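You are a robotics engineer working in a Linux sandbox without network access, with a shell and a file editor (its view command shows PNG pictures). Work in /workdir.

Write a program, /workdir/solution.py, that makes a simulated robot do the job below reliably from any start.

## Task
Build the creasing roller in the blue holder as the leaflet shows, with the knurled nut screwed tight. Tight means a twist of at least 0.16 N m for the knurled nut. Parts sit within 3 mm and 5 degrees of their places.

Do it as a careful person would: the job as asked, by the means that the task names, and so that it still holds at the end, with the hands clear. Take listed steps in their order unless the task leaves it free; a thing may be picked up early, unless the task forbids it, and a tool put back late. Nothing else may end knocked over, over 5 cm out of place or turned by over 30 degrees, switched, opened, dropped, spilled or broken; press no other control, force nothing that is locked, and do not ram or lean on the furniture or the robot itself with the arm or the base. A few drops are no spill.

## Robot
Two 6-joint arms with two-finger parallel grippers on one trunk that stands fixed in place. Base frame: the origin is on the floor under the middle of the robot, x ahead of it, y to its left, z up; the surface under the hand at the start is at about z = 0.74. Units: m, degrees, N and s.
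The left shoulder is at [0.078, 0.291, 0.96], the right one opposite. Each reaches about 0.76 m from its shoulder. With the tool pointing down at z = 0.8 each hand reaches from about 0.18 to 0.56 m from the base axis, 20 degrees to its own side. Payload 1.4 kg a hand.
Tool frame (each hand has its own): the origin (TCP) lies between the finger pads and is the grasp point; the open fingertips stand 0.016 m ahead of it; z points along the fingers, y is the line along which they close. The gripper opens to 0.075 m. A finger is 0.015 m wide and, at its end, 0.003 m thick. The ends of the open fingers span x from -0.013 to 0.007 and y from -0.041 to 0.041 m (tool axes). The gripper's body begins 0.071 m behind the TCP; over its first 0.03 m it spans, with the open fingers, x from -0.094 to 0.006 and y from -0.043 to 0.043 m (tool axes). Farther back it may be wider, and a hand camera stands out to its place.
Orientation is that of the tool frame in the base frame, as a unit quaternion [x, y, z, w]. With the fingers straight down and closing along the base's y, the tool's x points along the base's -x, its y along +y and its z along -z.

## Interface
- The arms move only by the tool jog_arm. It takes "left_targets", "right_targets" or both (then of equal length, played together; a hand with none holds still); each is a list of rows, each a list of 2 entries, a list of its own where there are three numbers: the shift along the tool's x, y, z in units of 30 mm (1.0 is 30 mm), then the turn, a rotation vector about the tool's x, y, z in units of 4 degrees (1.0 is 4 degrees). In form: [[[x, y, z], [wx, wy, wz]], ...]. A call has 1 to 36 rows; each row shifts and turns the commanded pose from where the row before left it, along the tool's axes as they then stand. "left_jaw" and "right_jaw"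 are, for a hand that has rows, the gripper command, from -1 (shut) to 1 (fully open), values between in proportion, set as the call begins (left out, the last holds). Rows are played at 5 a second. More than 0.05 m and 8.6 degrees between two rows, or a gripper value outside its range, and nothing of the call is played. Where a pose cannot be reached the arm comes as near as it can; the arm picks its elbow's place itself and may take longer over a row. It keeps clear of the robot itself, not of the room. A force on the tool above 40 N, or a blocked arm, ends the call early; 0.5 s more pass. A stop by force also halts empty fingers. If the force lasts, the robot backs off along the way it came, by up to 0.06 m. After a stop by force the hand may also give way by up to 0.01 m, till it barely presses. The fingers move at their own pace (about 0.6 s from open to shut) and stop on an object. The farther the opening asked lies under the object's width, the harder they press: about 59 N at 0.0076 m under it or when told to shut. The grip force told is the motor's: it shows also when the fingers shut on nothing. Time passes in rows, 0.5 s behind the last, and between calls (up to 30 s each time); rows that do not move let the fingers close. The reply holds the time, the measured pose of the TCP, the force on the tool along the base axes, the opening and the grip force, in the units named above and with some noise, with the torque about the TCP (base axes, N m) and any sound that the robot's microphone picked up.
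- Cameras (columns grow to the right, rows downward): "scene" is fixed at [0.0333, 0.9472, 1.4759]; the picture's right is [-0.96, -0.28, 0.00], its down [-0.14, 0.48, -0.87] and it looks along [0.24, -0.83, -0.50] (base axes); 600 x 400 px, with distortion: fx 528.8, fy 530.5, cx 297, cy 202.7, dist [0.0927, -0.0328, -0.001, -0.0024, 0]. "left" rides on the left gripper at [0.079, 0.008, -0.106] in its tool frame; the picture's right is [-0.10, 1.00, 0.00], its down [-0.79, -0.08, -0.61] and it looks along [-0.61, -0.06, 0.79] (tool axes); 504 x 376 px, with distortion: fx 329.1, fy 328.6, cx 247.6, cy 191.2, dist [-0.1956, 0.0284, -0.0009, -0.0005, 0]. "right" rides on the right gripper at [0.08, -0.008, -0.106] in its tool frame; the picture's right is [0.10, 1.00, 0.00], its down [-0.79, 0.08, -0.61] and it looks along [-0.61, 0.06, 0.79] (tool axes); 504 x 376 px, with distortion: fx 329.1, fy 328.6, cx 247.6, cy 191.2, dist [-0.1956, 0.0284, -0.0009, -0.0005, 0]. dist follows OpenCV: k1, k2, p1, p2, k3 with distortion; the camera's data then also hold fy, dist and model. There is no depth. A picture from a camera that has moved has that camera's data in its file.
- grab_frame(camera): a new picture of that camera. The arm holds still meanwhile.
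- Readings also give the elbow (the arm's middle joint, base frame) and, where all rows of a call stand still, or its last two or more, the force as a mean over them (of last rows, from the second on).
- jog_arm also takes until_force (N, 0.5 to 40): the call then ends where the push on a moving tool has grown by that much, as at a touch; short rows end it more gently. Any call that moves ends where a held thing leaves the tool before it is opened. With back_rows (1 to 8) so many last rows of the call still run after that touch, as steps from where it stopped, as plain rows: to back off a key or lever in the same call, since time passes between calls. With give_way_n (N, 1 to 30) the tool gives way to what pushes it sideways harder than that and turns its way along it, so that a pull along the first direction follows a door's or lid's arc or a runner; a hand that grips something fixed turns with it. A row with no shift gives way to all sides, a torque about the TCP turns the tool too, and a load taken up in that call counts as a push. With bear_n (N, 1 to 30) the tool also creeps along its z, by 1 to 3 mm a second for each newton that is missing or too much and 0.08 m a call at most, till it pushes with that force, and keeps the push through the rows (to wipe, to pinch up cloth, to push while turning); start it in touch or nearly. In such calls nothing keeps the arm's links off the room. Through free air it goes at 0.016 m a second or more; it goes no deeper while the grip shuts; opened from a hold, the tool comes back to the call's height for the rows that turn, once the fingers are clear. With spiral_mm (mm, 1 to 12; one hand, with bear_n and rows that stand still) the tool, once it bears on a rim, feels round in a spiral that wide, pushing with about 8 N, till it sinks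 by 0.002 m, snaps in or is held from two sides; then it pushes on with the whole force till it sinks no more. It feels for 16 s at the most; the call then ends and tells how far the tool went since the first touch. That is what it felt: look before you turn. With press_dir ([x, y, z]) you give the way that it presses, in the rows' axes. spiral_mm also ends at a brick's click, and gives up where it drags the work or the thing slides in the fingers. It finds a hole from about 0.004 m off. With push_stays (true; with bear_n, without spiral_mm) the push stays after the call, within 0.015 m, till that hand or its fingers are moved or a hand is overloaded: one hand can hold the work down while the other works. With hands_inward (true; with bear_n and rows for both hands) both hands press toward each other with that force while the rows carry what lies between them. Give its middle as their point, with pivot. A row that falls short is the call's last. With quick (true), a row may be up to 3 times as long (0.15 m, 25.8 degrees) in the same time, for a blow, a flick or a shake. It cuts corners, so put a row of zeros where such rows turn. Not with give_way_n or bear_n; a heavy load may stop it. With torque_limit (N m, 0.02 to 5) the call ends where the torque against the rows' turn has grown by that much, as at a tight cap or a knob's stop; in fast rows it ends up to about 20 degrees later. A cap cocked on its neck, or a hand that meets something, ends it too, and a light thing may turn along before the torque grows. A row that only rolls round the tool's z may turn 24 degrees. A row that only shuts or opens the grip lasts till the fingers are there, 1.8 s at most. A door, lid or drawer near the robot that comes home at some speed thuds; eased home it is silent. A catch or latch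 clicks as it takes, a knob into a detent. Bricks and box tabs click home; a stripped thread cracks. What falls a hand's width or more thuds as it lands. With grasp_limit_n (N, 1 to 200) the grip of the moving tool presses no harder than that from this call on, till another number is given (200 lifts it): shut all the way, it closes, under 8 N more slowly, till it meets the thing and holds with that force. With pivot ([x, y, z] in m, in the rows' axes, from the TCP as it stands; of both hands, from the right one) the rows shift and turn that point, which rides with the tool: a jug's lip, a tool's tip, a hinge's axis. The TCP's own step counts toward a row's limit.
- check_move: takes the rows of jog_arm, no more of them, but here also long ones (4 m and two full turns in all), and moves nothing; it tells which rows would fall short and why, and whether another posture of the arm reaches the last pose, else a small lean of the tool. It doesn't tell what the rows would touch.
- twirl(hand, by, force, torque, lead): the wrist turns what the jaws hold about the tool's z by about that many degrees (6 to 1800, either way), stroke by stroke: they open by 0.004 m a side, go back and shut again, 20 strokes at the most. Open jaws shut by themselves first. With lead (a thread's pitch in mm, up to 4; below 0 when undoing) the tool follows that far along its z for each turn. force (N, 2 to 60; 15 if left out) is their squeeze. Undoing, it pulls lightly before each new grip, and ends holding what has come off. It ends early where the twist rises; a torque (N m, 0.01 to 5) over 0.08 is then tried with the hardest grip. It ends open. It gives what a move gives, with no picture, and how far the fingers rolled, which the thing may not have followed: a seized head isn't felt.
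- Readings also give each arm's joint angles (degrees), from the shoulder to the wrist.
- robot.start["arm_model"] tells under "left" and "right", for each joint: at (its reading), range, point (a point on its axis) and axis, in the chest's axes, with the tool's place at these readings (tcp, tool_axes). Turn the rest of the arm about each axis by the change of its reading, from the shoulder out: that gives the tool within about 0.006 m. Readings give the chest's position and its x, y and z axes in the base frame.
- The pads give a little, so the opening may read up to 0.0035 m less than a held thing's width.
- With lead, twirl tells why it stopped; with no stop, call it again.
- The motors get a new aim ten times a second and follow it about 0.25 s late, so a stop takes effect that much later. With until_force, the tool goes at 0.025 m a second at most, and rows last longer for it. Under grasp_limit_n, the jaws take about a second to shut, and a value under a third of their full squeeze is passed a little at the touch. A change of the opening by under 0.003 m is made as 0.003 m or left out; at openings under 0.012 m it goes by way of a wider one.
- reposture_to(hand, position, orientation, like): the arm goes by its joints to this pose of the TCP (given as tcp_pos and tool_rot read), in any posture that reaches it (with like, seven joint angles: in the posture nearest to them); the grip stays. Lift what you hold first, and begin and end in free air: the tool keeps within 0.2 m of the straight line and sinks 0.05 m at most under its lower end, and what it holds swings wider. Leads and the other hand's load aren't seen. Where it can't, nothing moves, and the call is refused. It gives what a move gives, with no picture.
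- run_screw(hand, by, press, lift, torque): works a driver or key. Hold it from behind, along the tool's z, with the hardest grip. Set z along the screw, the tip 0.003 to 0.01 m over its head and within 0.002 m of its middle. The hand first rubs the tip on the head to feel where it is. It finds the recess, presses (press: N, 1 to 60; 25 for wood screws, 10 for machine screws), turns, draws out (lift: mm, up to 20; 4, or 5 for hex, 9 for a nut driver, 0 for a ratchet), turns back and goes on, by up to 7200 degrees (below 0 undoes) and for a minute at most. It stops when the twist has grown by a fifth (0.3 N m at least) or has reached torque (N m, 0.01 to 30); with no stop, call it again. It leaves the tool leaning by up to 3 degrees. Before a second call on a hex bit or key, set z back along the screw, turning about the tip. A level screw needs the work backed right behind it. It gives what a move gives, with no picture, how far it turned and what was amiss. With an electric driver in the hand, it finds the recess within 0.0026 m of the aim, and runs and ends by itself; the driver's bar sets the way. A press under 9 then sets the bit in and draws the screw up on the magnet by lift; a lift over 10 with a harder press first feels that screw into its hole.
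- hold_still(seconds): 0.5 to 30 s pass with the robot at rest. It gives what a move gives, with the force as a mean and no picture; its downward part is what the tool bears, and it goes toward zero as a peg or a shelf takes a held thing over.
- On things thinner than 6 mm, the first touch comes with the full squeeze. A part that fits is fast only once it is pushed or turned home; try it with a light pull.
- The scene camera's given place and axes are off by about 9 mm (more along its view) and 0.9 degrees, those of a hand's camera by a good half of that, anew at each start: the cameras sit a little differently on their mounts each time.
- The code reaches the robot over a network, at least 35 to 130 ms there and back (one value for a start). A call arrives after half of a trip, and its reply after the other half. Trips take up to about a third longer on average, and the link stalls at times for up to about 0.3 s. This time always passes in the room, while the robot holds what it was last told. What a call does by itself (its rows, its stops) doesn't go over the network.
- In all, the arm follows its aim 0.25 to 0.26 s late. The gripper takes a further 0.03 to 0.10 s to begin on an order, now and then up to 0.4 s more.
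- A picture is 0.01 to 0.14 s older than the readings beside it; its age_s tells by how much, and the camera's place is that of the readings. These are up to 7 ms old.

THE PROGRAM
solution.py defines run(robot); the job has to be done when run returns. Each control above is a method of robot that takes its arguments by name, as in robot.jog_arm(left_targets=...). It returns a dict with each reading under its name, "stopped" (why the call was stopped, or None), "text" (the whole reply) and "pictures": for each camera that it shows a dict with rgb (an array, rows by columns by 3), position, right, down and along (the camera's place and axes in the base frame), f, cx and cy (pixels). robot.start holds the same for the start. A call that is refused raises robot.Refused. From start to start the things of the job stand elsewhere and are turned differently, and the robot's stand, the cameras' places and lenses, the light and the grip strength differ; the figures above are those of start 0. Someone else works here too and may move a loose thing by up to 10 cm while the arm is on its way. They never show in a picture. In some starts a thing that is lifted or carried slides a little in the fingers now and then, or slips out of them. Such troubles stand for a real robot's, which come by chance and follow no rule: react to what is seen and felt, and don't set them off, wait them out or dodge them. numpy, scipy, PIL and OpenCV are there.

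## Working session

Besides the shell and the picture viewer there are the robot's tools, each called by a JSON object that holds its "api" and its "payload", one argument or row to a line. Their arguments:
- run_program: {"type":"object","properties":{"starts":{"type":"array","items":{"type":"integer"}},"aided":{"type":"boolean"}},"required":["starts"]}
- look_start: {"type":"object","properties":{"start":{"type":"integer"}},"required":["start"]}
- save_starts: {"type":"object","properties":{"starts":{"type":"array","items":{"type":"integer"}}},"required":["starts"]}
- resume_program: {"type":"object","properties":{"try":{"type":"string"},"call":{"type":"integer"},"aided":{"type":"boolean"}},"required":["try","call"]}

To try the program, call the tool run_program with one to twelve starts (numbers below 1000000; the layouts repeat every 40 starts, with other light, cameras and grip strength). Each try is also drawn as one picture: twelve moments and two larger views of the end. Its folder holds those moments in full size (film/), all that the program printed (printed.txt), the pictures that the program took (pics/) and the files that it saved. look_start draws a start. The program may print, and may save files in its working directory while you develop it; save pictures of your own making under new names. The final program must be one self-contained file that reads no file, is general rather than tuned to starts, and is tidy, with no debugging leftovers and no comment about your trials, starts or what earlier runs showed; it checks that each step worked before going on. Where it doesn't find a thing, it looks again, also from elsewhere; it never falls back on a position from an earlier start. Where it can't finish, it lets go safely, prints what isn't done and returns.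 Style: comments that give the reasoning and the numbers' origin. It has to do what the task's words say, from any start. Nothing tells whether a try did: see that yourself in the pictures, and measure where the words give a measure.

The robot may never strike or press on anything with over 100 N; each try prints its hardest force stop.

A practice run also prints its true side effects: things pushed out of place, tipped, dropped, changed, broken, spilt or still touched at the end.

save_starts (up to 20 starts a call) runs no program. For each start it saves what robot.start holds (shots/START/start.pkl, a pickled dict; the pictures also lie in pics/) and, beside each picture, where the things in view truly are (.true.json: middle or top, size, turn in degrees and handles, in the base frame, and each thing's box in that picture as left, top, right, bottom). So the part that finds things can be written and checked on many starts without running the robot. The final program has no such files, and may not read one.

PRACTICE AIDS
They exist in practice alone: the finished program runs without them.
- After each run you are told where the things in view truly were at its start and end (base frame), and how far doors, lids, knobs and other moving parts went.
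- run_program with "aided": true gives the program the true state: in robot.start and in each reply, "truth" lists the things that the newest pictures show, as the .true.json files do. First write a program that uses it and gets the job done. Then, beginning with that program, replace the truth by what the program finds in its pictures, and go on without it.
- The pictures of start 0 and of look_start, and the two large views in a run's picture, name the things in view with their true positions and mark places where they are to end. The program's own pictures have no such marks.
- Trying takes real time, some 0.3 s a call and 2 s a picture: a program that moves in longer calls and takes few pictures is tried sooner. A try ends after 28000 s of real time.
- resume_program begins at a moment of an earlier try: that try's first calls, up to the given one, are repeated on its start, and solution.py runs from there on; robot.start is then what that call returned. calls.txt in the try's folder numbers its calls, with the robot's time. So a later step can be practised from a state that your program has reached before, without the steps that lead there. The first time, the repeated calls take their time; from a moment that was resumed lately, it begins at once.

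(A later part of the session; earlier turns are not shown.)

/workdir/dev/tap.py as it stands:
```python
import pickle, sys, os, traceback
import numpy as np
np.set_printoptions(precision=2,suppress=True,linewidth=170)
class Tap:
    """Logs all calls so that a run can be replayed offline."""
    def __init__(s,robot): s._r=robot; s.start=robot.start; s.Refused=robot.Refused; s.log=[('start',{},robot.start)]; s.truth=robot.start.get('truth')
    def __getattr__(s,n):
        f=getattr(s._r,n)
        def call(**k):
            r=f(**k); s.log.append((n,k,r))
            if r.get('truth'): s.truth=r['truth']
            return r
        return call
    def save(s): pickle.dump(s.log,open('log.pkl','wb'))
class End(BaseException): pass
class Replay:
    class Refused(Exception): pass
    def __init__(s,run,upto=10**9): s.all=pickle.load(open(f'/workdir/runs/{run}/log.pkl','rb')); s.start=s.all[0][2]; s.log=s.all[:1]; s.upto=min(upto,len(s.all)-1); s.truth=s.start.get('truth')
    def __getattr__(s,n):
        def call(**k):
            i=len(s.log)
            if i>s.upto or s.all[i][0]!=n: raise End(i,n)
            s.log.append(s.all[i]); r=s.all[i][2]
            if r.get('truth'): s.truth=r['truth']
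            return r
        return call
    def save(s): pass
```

```bash
cd /workdir; wc -l src/*.py solution.py; cat solution.py; head -c 6000 runs/010_start8/printed.txt
```

```text
  205 src/a_base.py
  325 src/b_vision.py
  187 src/c_map.py
  174 src/d_motion.py
  243 src/e_job.py
   63 solution.py
 1197 total
import sys; sys.path.insert(0,'/workdir/dev')
from lib import *
from tap import Tap
import pickle
def tr(robot,name):
    t=[t for t in robot.truth or [] if t['name']==name]
    return [(x['centre'],x['tilt']) for x in t]
def checkpoint(J,robot,tag):
    J.robot=None
    for h in J.hands: h.robot=None
    pickle.dump(J,open(f'job_{tag}.pkl','wb')); print('checkpoint',tag,len(robot.log)-1)
    J.robot=robot
    for h in J.hands: h.robot=robot
def run(robot):
    robot=Tap(robot)
    try:
        J=Job(robot); J.survey()
        block=J.marks(BLOCK)[0]; P=J.plan_spindle(block); h=P.hand; name='steel spindle'
        src=lambda: J.frame(block,TABLE+BLOCK.height-FOOT)@spun(P.pick)
        def rep(tag,T): print(len(robot.log)-1,tag,gap(h.pose,T)[:3]*1e3,'sl',np.degrees(h.slack[0]).round(2),'F',h.reply[h.name+'_wrist_force'],'o',h.opening,tr(robot,name))
        J.travel(h,src()@pose((-0.05,0,0.03))@P.grip); J.look(h)
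        h.jaws(0.04); h.slide(src()@P.grip); h.settle(src()@P.grip); J.look(h)
        h.settle(src()@P.grip)
        h.jaws(0); J.look(h); grip=inverse(src())@h.pose; J.in_block=False
        h.slide(raised(src(),0.045)@grip,0.005)
        dst=lambda: J.frame(J.holder,HOLDER_TOP-FOOT)@spun(P.place)
        J.travel(h,raised(dst(),0.045)@grip); J.look(h)
        for lift in (0.035,0.026):
            T=raised(dst(),lift)@grip; h.settle(T); J.look(h); T=raised(dst(),lift)@grip
        h.settle(T)
        for lift in (0.018,0.008,-0.002):
            T=raised(dst(),lift)@grip; h.slide(T,0.003)
        rep('down',T); h.jaws(0.04)
        h.slide(dst()@pose((-0.05,0,0.03))@grip)
        tip=HOLDER_TOP-FOOT+TIP; level=HOLDER_TOP+FLANGE-FOOT
        J.built=[(FLANGE_RADIUS,level),(SHAFT_RADIUS,tip)]; J.look(h)
        checkpoint(J,robot,'spindle')
        for kind in STACK:
            name=kind.name; mark=J.marks(kind)[0]
            top=lambda: pose((*J.chart.place(J.holder)[:2],tip))
            P=J.plan_ring(mark,top(),(0.02,-0.05)); h=P.hand; print(name,P.cost,h.name,P.pick,P.place,np.degrees(np.arcsin(P.grip[0,2])))
            src=lambda: spun(P.pick,J.frame(mark)[:3,3])
            J.travel(h,raised(src(),0.04)@P.grip); h.jaws(2*kind.radius+0.02); J.look(h); rep('over',raised(src(),0.04)@P.grip)
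            h.slide(raised(src(),0.012)@P.grip,0.006); h.settle(src()@P.grip); J.look(h); rep('at',src()@P.grip); h.settle(src()@P.grip)
            h.jaws(0); grip=inverse(src())@h.pose; rep('closed',src()@P.grip); mark.gone=True
            h.load=carried(inverse(grip),np.c_[np.vstack([circle(kind.radius,0),circle(kind.radius,kind.height)]),np.zeros(48)])
            def inhand(ph,grip):
                f=ph.fit_circle(raised(pose(),0)@h.tool_in(ph)@inverse(grip)@pose(kind.height*UP),kind.bore,(8,4,2,1.5),rising=True)
                print('   in hand',f.values*1e3,f.support); return f
            inhand(J.look(h),grip)
            h.slide(raised(src(),0.04)@grip,0.01)
            dst=lambda: top()@spun(P.place)
            J.travel(h,raised(dst(),0.022)@grip); f=inhand(J.look(h),grip); rep('hover',raised(dst(),0.022)@grip)
            if f.support>0.6: grip=pose((-f.values[0],-f.values[1],0))@grip
            h.slide(raised(dst(),0.012)@grip,0.005); h.settle(raised(dst(),0.005)@grip); inhand(J.look(h),grip); rep('low',raised(dst(),0.005)@grip)
            h.settle(raised(dst(),0.004)@grip); rep('low',raised(dst(),0.004)@grip)
            depth=min(tip-level-0.001,0.076/P.grip[2,2]*-1+P.grip[2,3]-0.011)
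            for d in (0.010,0.028,depth):
                if d<=depth: T=raised(dst(),-d)@grip; h.slide(T,0.004); rep('down %.3f'%d,T)
            J.look(h); h.jaws(2*kind.radius+0.016); h.load=np.zeros((0,4)); level+=kind.height; J.built.insert(-1,(kind.radius,level)); J.look(h); rep('open',T)
            h.slide(raised(dst(),0.02)@grip); J.look(h); rep('up',T)
            checkpoint(J,robot,str(len(J.built)-2))
    finally: robot.save()
56 down [ -0.32   1.11 -21.24] sl -0.02 F [-1.4, 1.9, 11.0] o 0.0111 [([0.387, -0.052, 0.85], 0)]
checkpoint spindle 59
feed wheel 1.000000444954481 right 22.85796815936169 37.622585561687984 10.0
63 over [-0.08  4.03  2.43] sl 0.0 F [0.9, -0.2, 1.2] o 0.0659 [([0.524, -0.101, 0.749], 0)]
66 at [-0.42  0.37 -1.25] sl -0.02 F [-5.5, -2.8, 0.6] o 0.0659 [([0.524, -0.101, 0.749], 0)]
73 closed [-0.96 -0.13 -1.41] sl -0.02 F [-0.6, 0.1, 0.1] o 0.0435 [([0.523, -0.101, 0.749], 0)]
   in hand [-0.41 -0.05  6.44] 1.0
   in hand [-0.4   0.01  6.46] 1.0
77 hover [-0.19  1.4  -1.07] sl -0.03 F [4.2, 2.4, 0.8] o 0.0435 [([0.386, -0.051, 0.937], 1)]
   in hand [ 0.04 -0.    6.46] 0.975
85 low [-0.56  0.42  2.38] sl -0.04 F [2.2, 2.6, 0.7] o 0.0435 [([0.386, -0.05, 0.917], 0)]
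91 low [-0.11 -0.29 -0.82] sl -0.04 F [1.8, 0.9, 0.1] o 0.0435 [([0.386, -0.049, 0.919], 0)]
92 down 0.010 [ 0.   -0.22 -2.38] sl -0.04 F [0.2, -0.6, -0.2] o 0.0435 [([0.386, -0.049, 0.907], 0)]
93 down 0.028 [ 0.18  0.07 -0.56] sl -0.04 F [-0.7, -0.3, -0.6] o 0.0435 [([0.385, -0.049, 0.887], 0)]
94 down 0.086 [-1.16 -0.91  0.84] sl -0.04 F [-0.1, -0.1, 0.4] o 0.0435 [([0.386, -0.048, 0.828], 0)]
97 open [-0.59 -1.08  2.56] sl 0.01 F [-0.6, 1.0, 0.7] o 0.0616 [([0.405, -0.066, 0.798], 118)]
99 up [   0.87    0.45 -102.15] sl -0.05 F [-0.2, -0.9, -1.5] o 0.0616 [([0.472, -0.106, 0.749], 0)]
checkpoint 1 99
short spacer 3.6176066822977555 left -85.92990470971723 -48.49327218283338 14.999999999999998
103 over [ 2.98 -0.24 -1.33] sl 0.03 F [0.0, 0.3, 0.1] o 0.0461 [([0.234, -0.164, 0.748], 0)]
111 at [-3.03  0.41  0.69] sl -0.05 F [0.1, -1.6, 0.6] o 0.0461 [([0.234, -0.164, 0.748], 0)]
117 closed [0.91 0.18 0.2 ] sl -0.05 F [1.4, -0.7, 0.1] o 0.0246 [([0.233, -0.164, 0.748], 0)]
   in hand [ 1.05 -1.14  6.48] 0.975
   in hand [ 0.99 -1.08  6.43] 0.925
121 hover [0.72 2.79 1.82] sl -0.03 F [3.8, -4.0, 0.8] o 0.0246 [([0.385, -0.053, 0.932], 1)]
   in hand [-0.02 -0.    6.43] 0.95
128 low [1.02 0.41 0.76] sl 0.04 F [-0.4, 0.7, 0.6] o 0.0246 [([0.386, -0.049, 0.917], 0)]
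134 low [-0.06 -0.27 -0.62] sl 0.04 F [0.5, -1.0, 0.5] o 0.0246 [([0.386, -0.049, 0.917], 0)]
135 down 0.010 [ 0.7  -0.89  4.31] sl 0.04 F [0.0, -0.5, -0.8] o 0.0246 [([0.385, -0.049, 0.899], 0)]
136 down 0.028 [-1.05  1.36 -4.4 ] sl 0.04 F [0.7, -0.3, 0.1] o 0.0246 [([0.388, -0.051, 0.89], 1)]
137 down 0.087 [-0.61  0.29 -0.93] sl 0.04 F [3.3, -2.9, 0.4] o 0.0246 [([0.387, -0.05, 0.827], 0)]
140 open [-0.71  0.58 -0.06] sl 0.04 F [0.1, -1.0, 0.0] o 0.0416 [([0.412, -0.105, 0.748], 180)]
142 up [   1.42    0.77 -109.24] sl 0.05 F [-4.9, 5.2, -2.7] o 0.0416 [([0.412, -0.105, 0.748], 180)]
checkpoint 2 142
creasing wheel 1.0416388544781916 right 55.830305632697524 37.40746705098637 10.0
146 over [-2.11  0.38 -1.43] sl 0.01 F [0.4, -0.2, 0.3] o 0.0676 [([0.288, -0.105, 0.747], 0), ([0.273, 0.009, 0.747], 0)]
154 at [ 0.35 -0.21  0.3 ] sl 0.01 F [-0.2, 0.2, -0.6] o 0.0676 [([0.288, -0.105, 0.747], 0), ([0.273, 0.009, 0.747], 0)]
155 closed [ 0.23 -0.23  0.22] sl 0.01 F [0.0, 0.3, -0.4] o 0.0461 [([0.287, -0.105, 0.747], 0), ([0.273, 0.009, 0.747], 0)]
   in hand [-0.19  0.56  6.41] 1.0
   in hand [-0.19  0.56  6.42] 1.0
159 hover [ 1.7 -0.9 -2.9] sl 0.0 F [-2.9, -3.1, -3.5] o 0.0461 [([0.384, -0.047, 0.937], 0), ([0.273, 0.009, 0.747], 0)]
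   in hand [0.   0.01 6.41] 1.0
167 low [ 0.37  0.69 -1.  ] sl -0.0 F [-1.2, -1.3, -1.6] o 0.0461 [([0.387, -0.05, 0.918], 0), ([0.273, 0.009, 0.747], 0)]
173 low [-0.08 -0.64 -0.31] sl -0.0 F [1.5, 1.1, -1.4] o 0.0461 [([0.387, -0.048, 0.916], 0), ([0.273, 0.009, 0.747], 0)]
174 down 0.010 [ 0.59 -0.01 -0.95] sl -0.0 F [1.7, 0.8, -1.2] o 0.0461 [([0.386, -0.049, 0.903], 0), ([0.273, 0.009, 0.747], 0)]
175 down 0.028 [-0.3  -0.71 -2.64] sl -0.0 F [0.5, 0.6, 0.4] o 0.0461 [([0.387, -0.048, 0.887], 1), ([0.273, 0.009, 0.747], 0)]
176 down 0.085 [-0.35 -0.39 -1.91] sl -0.0 F [-2.6, -1.0, -1.2] o 0.0461 [([0.387, -0.049, 0.828], 0), ([0.273, 0.009, 0.747], 0)]
179 open [-1.4  -1.09 -1.73] sl -0.02 F [0.3, 0.5, 0.2] o 0.0641 [([0.394, -0.067, 0.798], 89), ([0.273, 0.009, 0.747], 0)]
181 up [  -0.37   -0.48 -103.48] sl -0.04 F [-1.1, -1.0, -0.4] o 0.0641 [([0.391, -0.07, 0.798], 90), ([0.273, 0.009, 0.747], 0)]
checkpoint 3 181
long spacer 1.954877335240701 right 66.15076979908027 37.38245049561496 10.0
184 over [-1.59 -1.24 -5.25] sl -0.03 F [0.6, 1.0, -0.1] o 0.0461 [([0.428, -0.153, 0.756], 0)]
192 at [-0.1  -1.07 -0.56] sl 0.04 F [-0.4, 0.4, 0.4] o 0.0461 [([0.428, -0.153, 0.756], 0)]
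199 closed [-0.8  -0.33 -1.5 ] sl 0.04 F [-1.4, -0.1, 0.3] o 0.0242 [([0.428, -0.154, 0.756], 0)]
   in hand [-0.   -0.37  6.33] 0.9
   in hand [-0.02 -0.35  6.33] 0.95
203 hover [-0.28  1.65 -4.21] sl -0.02 F [-1.8, -1.8, -0.5] o 0.0242 [([0.387, -0.051, 0.947], 0)]
   in hand [-0.02 -0.03  6.31] 0.925
211 low [-1.27  0.55 -1.14] sl -0.09 F [2.5, 0.6, 0.7] o 0.0242 [([0.387, -0.049, 0.927], 0)]
217 low [-0.43 -0.56 -1.42] sl -0.09 F [0.1, -0.1, 0.7] o 0.0242 [([0.386, -0.048, 0.927], 0)]
218 down 0.010 [0.77 0.48 0.8 ] sl -0.09 F [1.0, 0.7, -0.1] o 0.0242 [([0.385, -0.049, 0.91], 0)]
219 down 0.028 [-0.22 -0.91 -4.34] sl -0.09 F [0.2, -0.3, 0.3] o 0.0242 [([0.386, -0.048, 0.898], 0)]
220 down 0.076 [ 0.4  -0.09  0.61] sl -0.09 F [0.0, -1.1, 1.0] o 0.0242 [([0.385, -0.049, 0.845], 0)]
223 open [ 1.26 -0.83  2.22] sl 0.05 F [0.4, 0.8, -0.3] o 0.0421 [([0.463, -0.042, 0.754], 92)]
225 up [  0.14  -1.57 -93.37] sl 0.04 F [-3.6, -2.0, -1.1] o 0.0421 [([0.525, -0.074, 0.753], 90)]
checkpoint 4 225
creasing wheel 1.0431666953287093 right 70.85119687774063 37.40621326831723 10.0
228 over [-2.3   1.37 -2.39] sl -0.04 F [0.0, 0.8, -0.7] o 0.0682 [([0.397, -0.063, 0.798], 90), ([0.273, 0.009, 0.747], 0)]
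236 at [-2.75  1.45 -4.23] sl -0.13 F [-9.1, -8.3, 32.7] o 0.0678 [([0.397, -0.063, 0.798], 90), ([0.273, 0.009, 0.747], 0)]
239 closed [ -3.61  -0.56 -10.79] sl -0.13 F [0.2, -0.3, 4.0] o 0.0449 [([0.397, -0.063, 0.798], 90), ([0.274, 0.008, 0.747], 0)]
   in hand [-
```

```bash
cd /workdir; cat src/a_base.py src/d_motion.py
```

```text
"""Builds the creasing roller: spindle into the holder, six rings on, knurled nut tight."""
from collections import namedtuple
from itertools import product

import cv2
import numpy as np
from scipy import ndimage

# ----------------------------------------------------------------------------------------
# The job. Sizes (m) and colours were measured on the parts; the order is the leaflet's.
# ----------------------------------------------------------------------------------------
TABLE = 0.74
Ring = namedtuple("Ring", "name radius bore height")
FEED_WHEEL = Ring("feed wheel", 0.023, 0.0064, 0.018)
SHORT_SPACER = Ring("short spacer", 0.013, 0.0064, 0.016)
CREASING_WHEEL = Ring("creasing wheel", 0.024, 0.0064, 0.014)
LONG_SPACER = Ring("long spacer", 0.013, 0.0064, 0.032)
COLLAR = Ring("steel collar", 0.016, 0.0064, 0.012)
NUT = Ring("knurled nut", 0.015, 0.00535, 0.015)
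STACK = (FEED_WHEEL, SHORT_SPACER, CREASING_WHEEL, LONG_SPACER, CREASING_WHEEL, COLLAR)

Box = namedtuple("Box", "name tint half height")
HOLDER = Box("holder", "blue", 0.0298, 0.0337)
BLOCK = Box("spindle block", "wood", 0.0349, 0.0297)
SOCKET = 0.0076                 # half the width of the holder's square socket

# The spindle, measured up from the end of its square foot.
FOOT, FLANGE, SHOULDER, TIP = 0.022, 0.028, 0.132, 0.153
FLANGE_RADIUS, SHAFT_RADIUS, THREAD_RADIUS = 0.013, 0.006, 0.005

WIDE = 0.075                    # the gripper's full opening
UP = np.array([0.0, 0.0, 1.0])


class Trouble(Exception):
    """A step that could not be done."""


# ----------------------------------------------------------------------------------------
# Poses are 4 x 4 matrices.
# ----------------------------------------------------------------------------------------
def turn(vector):
    return cv2.Rodrigues(np.asarray(vector, float))[0]


def turn_vector(rotation):
    return cv2.Rodrigues(np.ascontiguousarray(rotation))[0].ravel()


def pose(place=(0, 0, 0), rotation=np.eye(3)):
    result = np.eye(4)
    result[:3, :3], result[:3, 3] = rotation, place
    return result


def squared(axes):
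    """The rotation nearest to three rounded axes."""
    u, _, v = np.linalg.svd(np.transpose(axes))
    return u @ v


def inverse(p):
    return pose(-p[:3, :3].T @ p[:3, 3], p[:3, :3].T)


def apply(p, points):
    return np.asarray(points) @ p[:3, :3].T + p[:3, 3]


def nudge(six):
    """The pose of a shift and a rotation vector."""
    return pose(six[:3], turn(six[3:]))


def gap(a, b):
    """Shift and rotation vector, in base axes, that lead from pose a to pose b."""
    return np.concatenate([b[:3, 3] - a[:3, 3], turn_vector(b[:3, :3] @ a[:3, :3].T)])


def moved(p, six):
    return pose(p[:3, 3] + six[:3], turn(six[3:]) @ p[:3, :3])


def raised(p, height):
    return pose(height * UP) @ p


def spun(degrees, place=(0, 0, 0)):
    """An upright frame, turned about the vertical."""
    return pose(place, turn(np.radians(degrees) * UP))


def leaning(tilt):
    """Tool axes with the fingers pointing down and, by tilt degrees, along +x."""
    return turn([0, -np.radians(tilt), 0]) @ np.diag([-1.0, 1.0, -1.0])


def circle(radius, z=0.0, count=24):
    angle = np.arange(count) * 2 * np.pi / count
    return np.stack([radius * np.cos(angle), radius * np.sin(angle), np.full(count, z)], 1)


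def unit(vectors):
    return vectors / np.linalg.norm(vectors, axis=-1, keepdims=True)


def finger_corners(opening, side):
    """Hull of one finger in the tool frame: thin at its end, flaring toward the rail."""
    corners = np.array([(0.006, 0, 0.016), (0.006, 0.003, 0.016), (-0.006, 0, 0.016),
                        (-0.006, 0.003, 0.016), (0.006, -0.002, -0.065), (0.006, 0.026, -0.060),
                        (-0.085, -0.002, -0.060), (-0.085, 0.026, -0.060)])
    return (corners + (0, opening / 2, 0)) * (1, side, 1)


# ----------------------------------------------------------------------------------------
# An arm's kinematics, with the errors that lie between its readings and the truth.
# ----------------------------------------------------------------------------------------
class Kinematics:
    """Six joints and the tool as a chain of frames, each with its z along the joint's axis.

    The errors of an arm are 60 numbers: a small shift and turn of each of the 7 frames (the
    turn about z is the joint's zero error), the flex of each joint under its load, the play
    of each joint, and the camera's seat on the hand.
    """
    FLEX, PLAY, SEAT, COUNT = slice(42, 48), slice(48, 54), slice(54, 60), 60
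    # What each usually is and how far it may be from that (m, rad, rad per N m), as
    # measured on these arms. The wrist's zero errors reach some degrees.
    USUAL = np.concatenate([np.zeros(42), np.radians([0, 0.04, 0.03, 0.35, 1.25, 0]),
                            np.radians([-0.11, -0.02, -0.01, 0, -0.04, -0.02]), np.zeros(6)])
    SPREAD = np.concatenate([
        np.c_[np.outer([0.005] + [0.001] * 6, [1, 1, 1]),
              np.radians(np.outer([1.0] + [0.25] * 6, [1, 1])),
              np.radians([0.8, 0.8, 0.8, 2.2, 2.2, 2.5, 0.25])].ravel(),
        np.radians([0.05, 0.05, 0.05, 0.15, 0.3, 0.15]), np.radians([0.06] + [0.03] * 5),
        [0.005] * 3 + [0.008] * 3])
    # Rough masses (kg) between one frame and the next; only their pattern matters.
    MASSES = np.array([0.0, 1.2, 0.9, 0.4, 0.4, 0.7])

    def __init__(self, start, name):
        model, chest = start["arm_model"][name], np.array(start["chest position"])
        self.joints = [i for i, (low, high) in enumerate(model["range"]) if high > low]
        self.zero = np.radians(model["at"])[self.joints]
        self.low, self.high = np.radians(model["range"])[self.joints].T
        frames = [np.eye(4)]
        for i in self.joints:
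            z = unit(np.array(model["axis"][i]))
            x = unit(np.cross(z, np.eye(3)[np.argmin(abs(z))]))
            frames.append(pose(chest + model["point"][i], np.stack([x, np.cross(z, x), z], 1)))
        frames.append(pose(chest + model["tcp"], squared(model["tool_axes"])))
        self.links = [inverse(a) @ b for a, b in zip(frames, frames[1:])]
        self.shoulder = frames[1][:3, 3]
        self.seat = inverse(frames[-1]) @ Camera.place(start["pictures"][name])

    def chain(self, angles, links=None):
        """The frame in which each joint turns, and last the tool's."""
        frames, frame = [], np.eye(4)
        for i, link in enumerate(links or self.links):
            frame = frame @ link
            frames.append(frame)
            if i < 6:
                frame = frame @ pose(rotation=turn((angles[i] - self.zero[i]) * UP))
        return np.array(frames)

    def solve(self, target, angles, links=None):
        """Joint angles for a tool pose, found from a guess, and whether they reach it."""
        last = np.inf
        for _ in range(25):
            frames = self.chain(angles, links)
            miss = gap(frames[6], target) * (1, 1, 1, 0.2, 0.2, 0.2)
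            if miss @ miss < 1e-10 or abs(last - miss @ miss) < 1e-3 * miss @ miss:
                break
            last = miss @ miss
            axes, arms = frames[:6, :3, 2], frames[6, :3, 3] - frames[:6, :3, 3]
            slope = np.hstack([np.cross(axes, arms), 0.2 * axes])
            step = np.linalg.solve(slope @ slope.T + 1e-5 * np.eye(6), slope @ miss)
            angles = np.clip(angles + step * min(1, 0.5 / abs(step).max()), self.low, self.high)
        return angles, miss @ miss < 1e-8

    def loads(self, angles):
        """The torque of the arm's weight on each joint."""
        frames = self.chain(angles)
        places = frames[:, :3, 3]
        middles = (places[:-1] + places[1:]) / 2
        middles[5] = places[5] + 0.04 * frames[6, :3, 2]
        moments = [self.MASSES[j:] @ (middles[j:] - places[j]) for j in range(6)]
        return (frames[:6, :3, 2] * np.cross(moments, -9.81 * UP)).sum(1)

    def flawed(self, errors, loads, play, slack):
        """The links as they truly are."""
        local = errors[:42].reshape(7, 6).copy()
        local[:6, 5] += errors[self.FLEX] * loads + errors[self.PLAY] * play + slack
        return [link @ nudge(error) for link, error in zip(self.links, local)]

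    def camera(self, errors, view):
        """The camera's true pose, and how each error shifts and turns it (6 x 60)."""
        frames = self.chain(view.angles, self.flawed(errors, view.loads, view.play, view.slack))
        eye = frames[6] @ self.seat @ nudge(errors[self.SEAT])
        frames = np.concatenate([frames, [eye]])
        axes = frames[:, :3, :3].transpose(0, 2, 1)
        slope = np.zeros((8, 6, 6))
        slope[:, :3, :3] = slope[:, 3:, 3:] = axes
        slope[:, 3:, :3] = np.cross(axes, (eye[:3, 3] - frames[:, :3, 3])[:, None])
        joints = slope[:6, 5]
        return eye, np.vstack([*slope[:7], joints * view.loads[:, None],
                               joints * view.play[:, None], slope[7]]).T


# ----------------------------------------------------------------------------------------
# Moving a hand to true poses.
# ----------------------------------------------------------------------------------------
def line(a, b, step=0.02, angle=6.0):
    """Poses along the straight way from a to b, both included."""
    six = gap(a, b)
    count = max(np.linalg.norm(six[:3]) / step, np.degrees(np.linalg.norm(six[3:])) / angle, 1)
    return [moved(a, six * t) for t in np.linspace(0, 1, int(np.ceil(count)) + 1)]


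def hand_balls(opening):
    """Balls (x, y, z, radius) in the tool frame that cover fingers, gripper and camera."""
    fingers = []
    for side in (-1, 1):
        end, base = finger_corners(opening, side).reshape(2, 2, 2, 3)
        for up, across in product(np.linspace(0, 1, 8), np.linspace(0, 1, 8)):
            level = end + up * (base - end)
            fingers.extend(level[0] + across * (level[1] - level[0]))
    rail = [(x, y, -0.078, 0.007) for x, y in product(np.linspace(-0.087, 0, 7),
                                                      np.linspace(-0.04, 0.04, 7))]
    stalk = [(x, 0, -0.128, 0.014) for x in (0.0, 0.02, 0.04, 0.06)]
    return np.vstack([np.c_[fingers, np.zeros(len(fingers))], rail, stalk,
                      [(0.083, 0, -0.122, 0.028), (-0.044, 0, -0.115, 0.036)]])


def carried(frame, balls):
    return np.c_[apply(frame, balls[:, :3]), balls[:, 3]]


class Hand:
    """One arm. All poses here are true ones, on the map; the readings stay inside."""

    def __init__(self, robot, name, chart):
        self.robot, self.name, self.chart, self.arm = robot, name, chart, chart.arms[name]
        self.side = 1 if name == "left" else -1
        self.angles, self.play, self.slack = self.arm.zero, np.zeros(6), np.zeros(6)
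        self.load = np.zeros((0, 4))        # balls round what the fingers hold
        self.read(robot.start)

    def read(self, reply):
        self.reply = reply
        self.opening = reply[self.name + "_opening"]
        *vector, scalar = unit(np.array(reply[self.name + "_tool_rot"]))
        rotation = turn(2 * np.arctan2(np.linalg.norm(vector), scalar) * unit(np.array(vector)))
        # The joint angles are rounded to 0.1 degrees, nearly 1 mm; the tool's place is finer.
        rounded = np.radians(reply[self.name + "_joint angles"])[self.arm.joints]
        angles = self.arm.solve(pose(reply[self.name + "_tcp_pos"], rotation), rounded)[0]
        # A motor that turns back first crosses its joint's play.
        width = abs(Kinematics.USUAL[Kinematics.PLAY]) + np.radians(0.02)
        self.play = np.clip(self.play + (angles - self.angles) / width, -1, 1)
        self.angles = angles
        return reply

    def links(self, angles):
        return self.arm.flawed(self.chart.errors(self.name), self.arm.loads(angles), self.play,
                               self.slack)

    @property
    def pose(self):
        return self.arm.chain(self.angles, self.links(self.angles))[6]

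    def reach(self, target, guess):
        """Joint angles for a true pose, or None if they come near a joint's end."""
        angles, reached = self.arm.solve(target, guess, self.links(guess))
        # A nearly straight elbow makes the hand's height uncertain.
        room = np.radians([6, 6, 26, 6, 6, 5])
        inside = np.all((angles > self.arm.low + room) & (angles < self.arm.high - room))
        return angles if reached and inside else None

    def bearing(self, place):
        """Direction of a place from the shoulder, in degrees."""
        return np.degrees(np.arctan2(*(np.asarray(place)[:2] - self.arm.shoulder[:2])[::-1]))

    def balls(self, angles, shape):
        """Balls round the hand, its wrist and its forearm at these joint angles."""
        frames = self.arm.chain(angles, self.links(self.angles))
        elbow, wrist, knuckle, roll = frames[2:6, :3, 3]
        limb = [(elbow + wrist) / 2, wrist, knuckle, 1.6 * knuckle - 0.6 * roll, roll]
        return np.vstack([carried(frames[6], shape), np.c_[limb, np.full(5, 0.045)]])

    def jog(self, rows, **options):
        """Plays rows, 36 to a call; says whether they all ran."""
        for first in range(0, len(rows), 36):
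            reply = self.read(self.robot.jog_arm(
                **{self.name + "_targets": rows[first:first + 36]}, **options))
            if reply["stopped"] or "out of reach" in reply["text"]:
                return False
        return True

    def jog_through(self, way, **options):
        """Runs through joint angles; the first is where the command now stands."""
        tools = [self.arm.chain(angles)[6] for angles in way]
        steps = [inverse(a) @ b for a, b in zip(tools, tools[1:])]
        return self.jog([[(s[:3, 3] / 0.03).tolist(),
                          (np.degrees(turn_vector(s[:3, :3])) / 4).tolist()] for s in steps],
                        **options)

    def follow(self, poses, **options):
        """Runs through true poses; the first is where the command now stands."""
        way = [self.angles]
        for target in poses:
            way.append(self.arm.solve(target, way[-1], self.links(way[-1]))[0])
        return self.jog_through(way[1:], **options)

    def slide(self, target, step=0.02, **options):
        return self.follow(line(self.pose, target, step), **options)

    def settle(self, target, across=0.0005, along=0.001, tries=6):
        """Creeps up on a pose. The joints stick, so each try adds what is still missing."""
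        for _ in range(tries):
            miss = gap(self.pose, target)
            if (np.hypot(*miss[:2]) < across and abs(miss[2]) < along
                    and np.linalg.norm(miss[3:]) < np.radians(0.6)):
                return True
            if not self.slide(target):
                break
        return False

    def jaws(self, opening, rows=1, **options):
        self.jog([[[0, 0, 0], [0, 0, 0]]] * rows,
                 **{self.name + "_jaw": float(np.clip(2 * opening / WIDE - 1, -1, 1))}, **options)

    def photo(self):
        """A new picture with the hand itself masked out, and its view for the map."""
        photo = Photo(self.robot.grab_frame(camera=self.name)["pictures"][self.name])
        angles = self.arm.solve(photo.camera.pose @ inverse(self.arm.seat), self.angles)[0]
        view = View(self.name, angles, self.arm.loads(angles), self.play, self.slack.copy(),
                    photo.camera, [])
        self.chart.aim(view)
        tool = self.tool_in(photo)
        for side in (-1, 1):
            photo.hide(apply(tool, finger_corners(self.opening, side)))
        photo.hide(apply(tool, list(product((0.006, -0.09), (-0.07, 0.07), (-0.064, -0.1)))))
        return photo, view

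    def tool_in(self, photo):
        return photo.camera.pose @ inverse(self.chart.seat(self.name))


# An upright obstacle: a rectangle about a frame's origin, widened by a radius, up to top.
Post = namedtuple("Post", "frame half radius top")
# The robot's own shelf, and the wall on its right.
FIXTURES = [Post(pose(), (0.165, 0.44), 0.0, 0.855), Post(pose((0, -1, 0)), (2, 0.46), 0.0, 2.0)]
LEAFLET_TOP, LEAFLET_LEAN = 1.01, np.radians(28)


def leaflet_front(photos):
    """(y, x) along the foot of the leaflets: where a wide stretch without mat begins."""
    cell, mat = 0.005, False
    for photo in photos:
        points, tones, seen = photo.plan(TABLE, (0.45, -0.6), (0.9, 0.6), cell)
        mat = mat | ndimage.binary_opening(has_tint(tones, "mat") & seen, np.ones((2, 2)))
    covered = ndimage.binary_opening(~mat, np.ones((14, 16)))       # larger than any part
    covered[:round(0.08 / cell)], covered[-1] = False, True
    front = points[np.argmax(covered, 0), 0, 0] - cell
    return points[0, :, 1], ndimage.minimum_filter1d(front, 5)


def clearance(balls, posts, front):
    """How near these balls come to anything that stands on the table."""
    x, y, z, radius = balls.T
    edge = np.interp(y, *front)
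    nearest = np.maximum((edge - x) * np.cos(LEAFLET_LEAN) + (z - TABLE) * np.sin(LEAFLET_LEAN),
                         z - LEAFLET_TOP)
    for post in posts:
        outside = abs(apply(inverse(post.frame), balls[:, :3])[:, :2]) - post.half
        beside = (np.linalg.norm(np.maximum(outside, 0), axis=1) + np.minimum(outside.max(1), 0)
                  - post.radius)
        above = z - post.top
        nearest = np.minimum(nearest, np.where((beside > 0) & (above > 0), np.hypot(beside, above),
                                               np.maximum(beside, above)))
    return (nearest - radius).min()
```

```bash
cd /workdir; cat src/e_job.py
```

```text
# ----------------------------------------------------------------------------------------
# The job.
# ----------------------------------------------------------------------------------------
# The left hand's views (x, y, yaw, tilt); the right hand's are their mirror images. Together
# they show all of the mat within reach about three times, from varied postures.
SURVEY = ((0.28, 0.18, -15, 0), (0.44, 0.18, -15, 10), (0.40, 0.12, -75, 10),
          (0.40, 0.36, -90, -10), (0.32, 0.12, 45, 0), (0.40, 0.0, 75, -20),
          (0.44, 0.24, 90, -20))
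SURVEY_LEVEL = 0.97             # the fingertips pass 5 cm over the spindle
PARKING = (0.25, 0.38, 1.0)
PAD = np.array([0, 0, 0.011])   # the middle of the fingers' ends, in the tool frame
HOLDER_TOP = TABLE + 0.034
SPINDLE_GRIP = TIP - 0.058      # on the smooth shaft, with the tip clear of the gripper's body


def holding(tilt, height):
    """The tool's pose in the frame of an upright thing that it holds at this height."""
    return pose(height * UP - leaning(tilt) @ PAD, leaning(tilt))


Plan = namedtuple("Plan", "cost hand grip pick place")


class Job:
    def __init__(self, robot):
        self.robot = robot
        self.chart = Map(robot.start)
        self.hands = [Hand(robot, name, self.chart) for name in self.chart.arms]
        self.front = ((0.0,), (0.53,))
        self.built = []             # (radius, top) of what stands in the holder
        self.in_block = True
        self.holder = None

    # -- Looking ---------------------------------------------------------------------------

    def marks(self, kind):
        """Where things of a kind were seen and not missed since, the best known first."""
        return sorted((m for m in self.chart.marks if m.kind is kind and not m.gone),
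                      key=lambda m: -m.seen)

    def frame(self, mark, z=TABLE):
        return raised(placed(self.chart.place(mark)), z)

    def shoot(self, hand):
        photo, view = hand.photo()
        if hand.opening > WIDE - 0.0004:
            self.chart.note_fingertips(hand.name, photo)
        return photo, view

    def search(self, photo):
        boxes = []
        for kind in (HOLDER, BLOCK):
            known = self.marks(kind)[:1] if self.holder else []
            box = known and trace_box(photo, kind, self.chart.place(known[0]), known=True)
            if not box and not (known and kind is HOLDER):
                box = find_box(photo, kind)
            boxes += [box] if box else []
        return boxes + find_rings(photo)

    def look(self, hand):
        """Takes a picture and brings the map and the hand's own pose up to date with it."""
        photo, view = self.shoot(hand)
        plain = photo.free.copy()
        if len(hand.load):
            photo.hide(carried(hand.tool_in(photo), hand.load)[:, :3], 15)
        bottom = HOLDER_TOP
        for radius, top in self.built:
            photo.hide(apply(self.frame(self.holder, 0),
                             np.vstack([circle(radius, bottom), circle(radius, top)])))
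            bottom = top
        self.chart.add(view, photo, self.search(photo))
        hand.slack, photo.free, photo.sightings = view.slack, plain, view.sightings
        return photo

    def vantage(self, hand, place, yaw, tilt, level):
        """The tool's pose at a level from which a place shows just above the fingertips."""
        tool = spun(yaw, level * UP) @ pose(rotation=leaning(tilt))
        eye = tool @ self.chart.seat(hand.name)
        ray = eye[:3, :3] @ (0, -0.3, 1)
        hit = eye[:3, 3] + ray * (BORE_LEVEL - eye[2, 3]) / ray[2]
        return pose(np.append(place[:2] - hit[:2], 0)) @ tool

    def survey(self):
        shots = []
        for hand in self.hands:
            for x, y, yaw, tilt in SURVEY:
                self.travel(hand, spun(hand.side * yaw, (x, hand.side * y, SURVEY_LEVEL))
                            @ pose(rotation=leaning(tilt)))
                shots.append(self.shoot(hand))
        self.chart.calibrate(shots, self.search)
        self.front = leaflet_front([photo for photo, _ in shots])
        self.holder = self.marks(HOLDER)[0]

    # -- Getting about ---------------------------------------------------------------------

    def posts(self, but=None):
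        posts = list(FIXTURES)
        for mark in self.chart.marks:
            if mark.gone or mark is but:
                continue
            frame, kind = self.frame(mark, 0), mark.kind
            if isinstance(kind, Ring):
                posts.append(Post(frame, (0, 0), kind.radius, TABLE + kind.height))
                continue
            posts.append(Post(frame, (kind.half, kind.half), 0, TABLE + kind.height))
            if kind is BLOCK and self.in_block:
                posts.append(Post(frame, (0, 0), SHAFT_RADIUS, TABLE + kind.height - FOOT + TIP))
            if kind is HOLDER:
                # Its ears run along y, whichever quarter turn the mark has.
                quarters = round(self.chart.place(mark)[2] / (np.pi / 2))
                posts.append(Post(frame @ spun(-90 * quarters), (0.012, 0.052), 0, TABLE + 0.012))
                posts += [Post(frame, (0, 0), radius, top) for radius, top in self.built]
        return posts

    def overhead(self, hand, tool, angles):
        """Angles that bring the hand and its load high above all, drawn in as reach needs."""
        lowest = carried(tool, np.vstack([hand_balls(WIDE), hand.load]))[:, 2].min()
        tool = raised(tool, max(0.935 - lowest, 0))
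        inward = np.append(unit(hand.arm.shoulder[:2] - tool[:2, 3]), 0)
        for pull in np.arange(0, 0.3, 0.02):
            found = hand.reach(pose(pull * inward) @ tool, angles)
            if found is not None:
                return [found]
        return []

    def route(self, hand, goal):
        """The way through joint angles to a goal: straight if that is clear, else over the top."""
        shape, posts = np.vstack([hand_balls(hand.opening), hand.load]), self.posts()
        start = hand.angles
        tools = [hand.arm.chain(q, hand.links(q))[6] for q in (start, goal)]
        rise, sink = (self.overhead(hand, tool, q) for tool, q in zip(tools, (start, goal)))

        def room(angles):
            balls = hand.balls(angles, shape)
            return min(clearance(balls, posts, self.front), balls[:, 2].min() - TABLE)

        enough = min(0.018, 0.8 * room(start), 0.8 * room(goal))
        options = []
        for stops in ([], sink, rise, rise + sink):
            stops, way = [start, *stops, goal], [start]
            for a, b in zip(stops, stops[1:]):
                # Even steps of at most 3 cm and 6 degrees of the tool.
                tools = [hand.arm.chain(a + t * (b - a))[6] for t in np.linspace(0, 1, 7)]
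                count = 6 * max(max(np.linalg.norm(g[:3]) / 0.03, np.linalg.norm(g[3:]) / 0.105)
                                for g in map(gap, tools, tools[1:]))
                way += list(np.linspace(a, b, int(count) + 2)[1:])
            options.append((min(room(q) for a, b in zip(way, way[1:])
                                for q in ((a + b) / 2, b)), way))
            if options[-1][0] >= enough:
                break
        least, way = max(options, key=lambda option: option[0])
        if least < min(enough, 0.004):
            raise Trouble("no clear way for the %s hand" % hand.name)
        return way

    def travel(self, hand, target):
        for other in self.hands:
            if other is not hand:
                self.park(other)
        self.drive(hand, target)

    def drive(self, hand, target):
        goal = hand.reach(target, hand.arm.zero)
        if goal is None:
            raise Trouble("a place is out of the %s hand's reach" % hand.name)
        hand.slack = np.zeros(6)
        if not hand.jog_through(self.route(hand, goal)):
            raise Trouble("the %s arm was stopped on its way" % hand.name)

    def park(self, hand):
        target = pose(np.multiply(PARKING, (1, hand.side, 1)), leaning(0))
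        if np.linalg.norm(gap(hand.pose, target)[:3]) > 0.04:
            self.drive(hand, target)

    # -- Choosing a grip -------------------------------------------------------------------

    def stance(self, hand, frame, grip, lifts, opening, posts):
        """The cost of working at these heights over a frame with this grip; None if it can't."""
        angles, shape, room = hand.arm.zero, hand_balls(opening), 1.0
        for lift in lifts:
            angles = hand.reach(raised(frame, lift) @ grip, angles)
            if angles is None:
                return None
            room = min(room, clearance(hand.balls(angles, shape), posts, self.front))
        if room < 0.003:
            return None
        # A bent elbow and a wrist near its middle place the hand best.
        return (max(0.015 - room, 0) / 0.004 + (angles[5] / 1.2) ** 2
                + max(np.radians(45) - angles[2], 0) / 0.2)

    def plan_spindle(self, block):
        source = self.frame(block, TABLE + BLOCK.height - FOOT)
        socket = self.frame(self.holder, HOLDER_TOP - FOOT)
        plans = []
        for hand, tilt in product(self.hands, (15, 25, 35, 45, 55)):
            grip = holding(tilt, SPINDLE_GRIP)
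            # The foot fits the socket every quarter turn.
            for yaw in range(0, 90, 15):
                both = []
                for frame, but in ((source, block), (socket, None)):
                    ahead = hand.bearing(frame[:3, 3]) - np.degrees(turn_vector(frame[:3, :3])[2])
                    first = yaw + 90 * np.floor((ahead - yaw) / 90)
                    options = [(self.stance(hand, frame @ spun(a), grip, (0.045, 0), 0.04,
                                            self.posts(but)), a) for a in (first, first + 90)]
                    both += sorted((cost, a) for cost, a in options if cost is not None)[:1]
                if len(both) == 2:
                    plans.append(Plan(both[0][0] + both[1][0] + tilt / 15, hand, grip,
                                      both[0][1], both[1][1]))
        return min(plans, key=lambda plan: plan.cost)

    def best_stance(self, hand, frame, grip, lifts, opening, posts):
        """(cost, yaw) of the best way to turn the hand about a round thing, or None."""
        best = None
        for offset in (0, 15, -15, 30, -30, 45, -45, 60, -60, 75, -75, 90, -90, 105, -105):
            if best and best[0] < (np.radians(abs(offset)) / 1.2) ** 2:
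                break
            yaw = hand.bearing(frame[:3, 3]) + offset
            cost = self.stance(hand, spun(yaw, frame[:3, 3]), grip, lifts, opening, posts)
            if cost is not None and (best is None or cost < best[0]):
                best = (cost, yaw)
        return best

    def plan_ring(self, mark, goal, lifts):
        """The cheapest hand and tilt that take a ring from its mark to a goal, or None."""
        kind, best = mark.kind, None
        opening = min(2 * kind.radius + 0.02, WIDE)
        posts = [post for post in self.posts(mark) if post.top < HOLDER_TOP + 0.002 or any(post.half)]
        for tilt, hand in product(range(10, 50, 5), self.hands):
            cost = tilt / 10 + max(tilt - 30, 0)
            if best and best.cost < cost:
                break
            # The lowest corner of the fingers stays 2.5 mm over the ring's bottom.
            slant = np.radians(tilt)
            grip = holding(tilt, max(0.0025 + 0.005 * np.cos(slant) + 0.006 * np.sin(slant),
                                     kind.height / 2))
            place = self.best_stance(hand, goal, grip, lifts, opening, posts)
            pick = place and self.best_stance(hand, self.frame(mark), grip, (0.04, 0), opening,
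                                              self.posts(mark))
            if pick and (best is None or cost + pick[0] + place[0] < best.cost):
                best = Plan(cost + pick[0] + place[0], hand, grip, pick[1], place[1])
        return best
```

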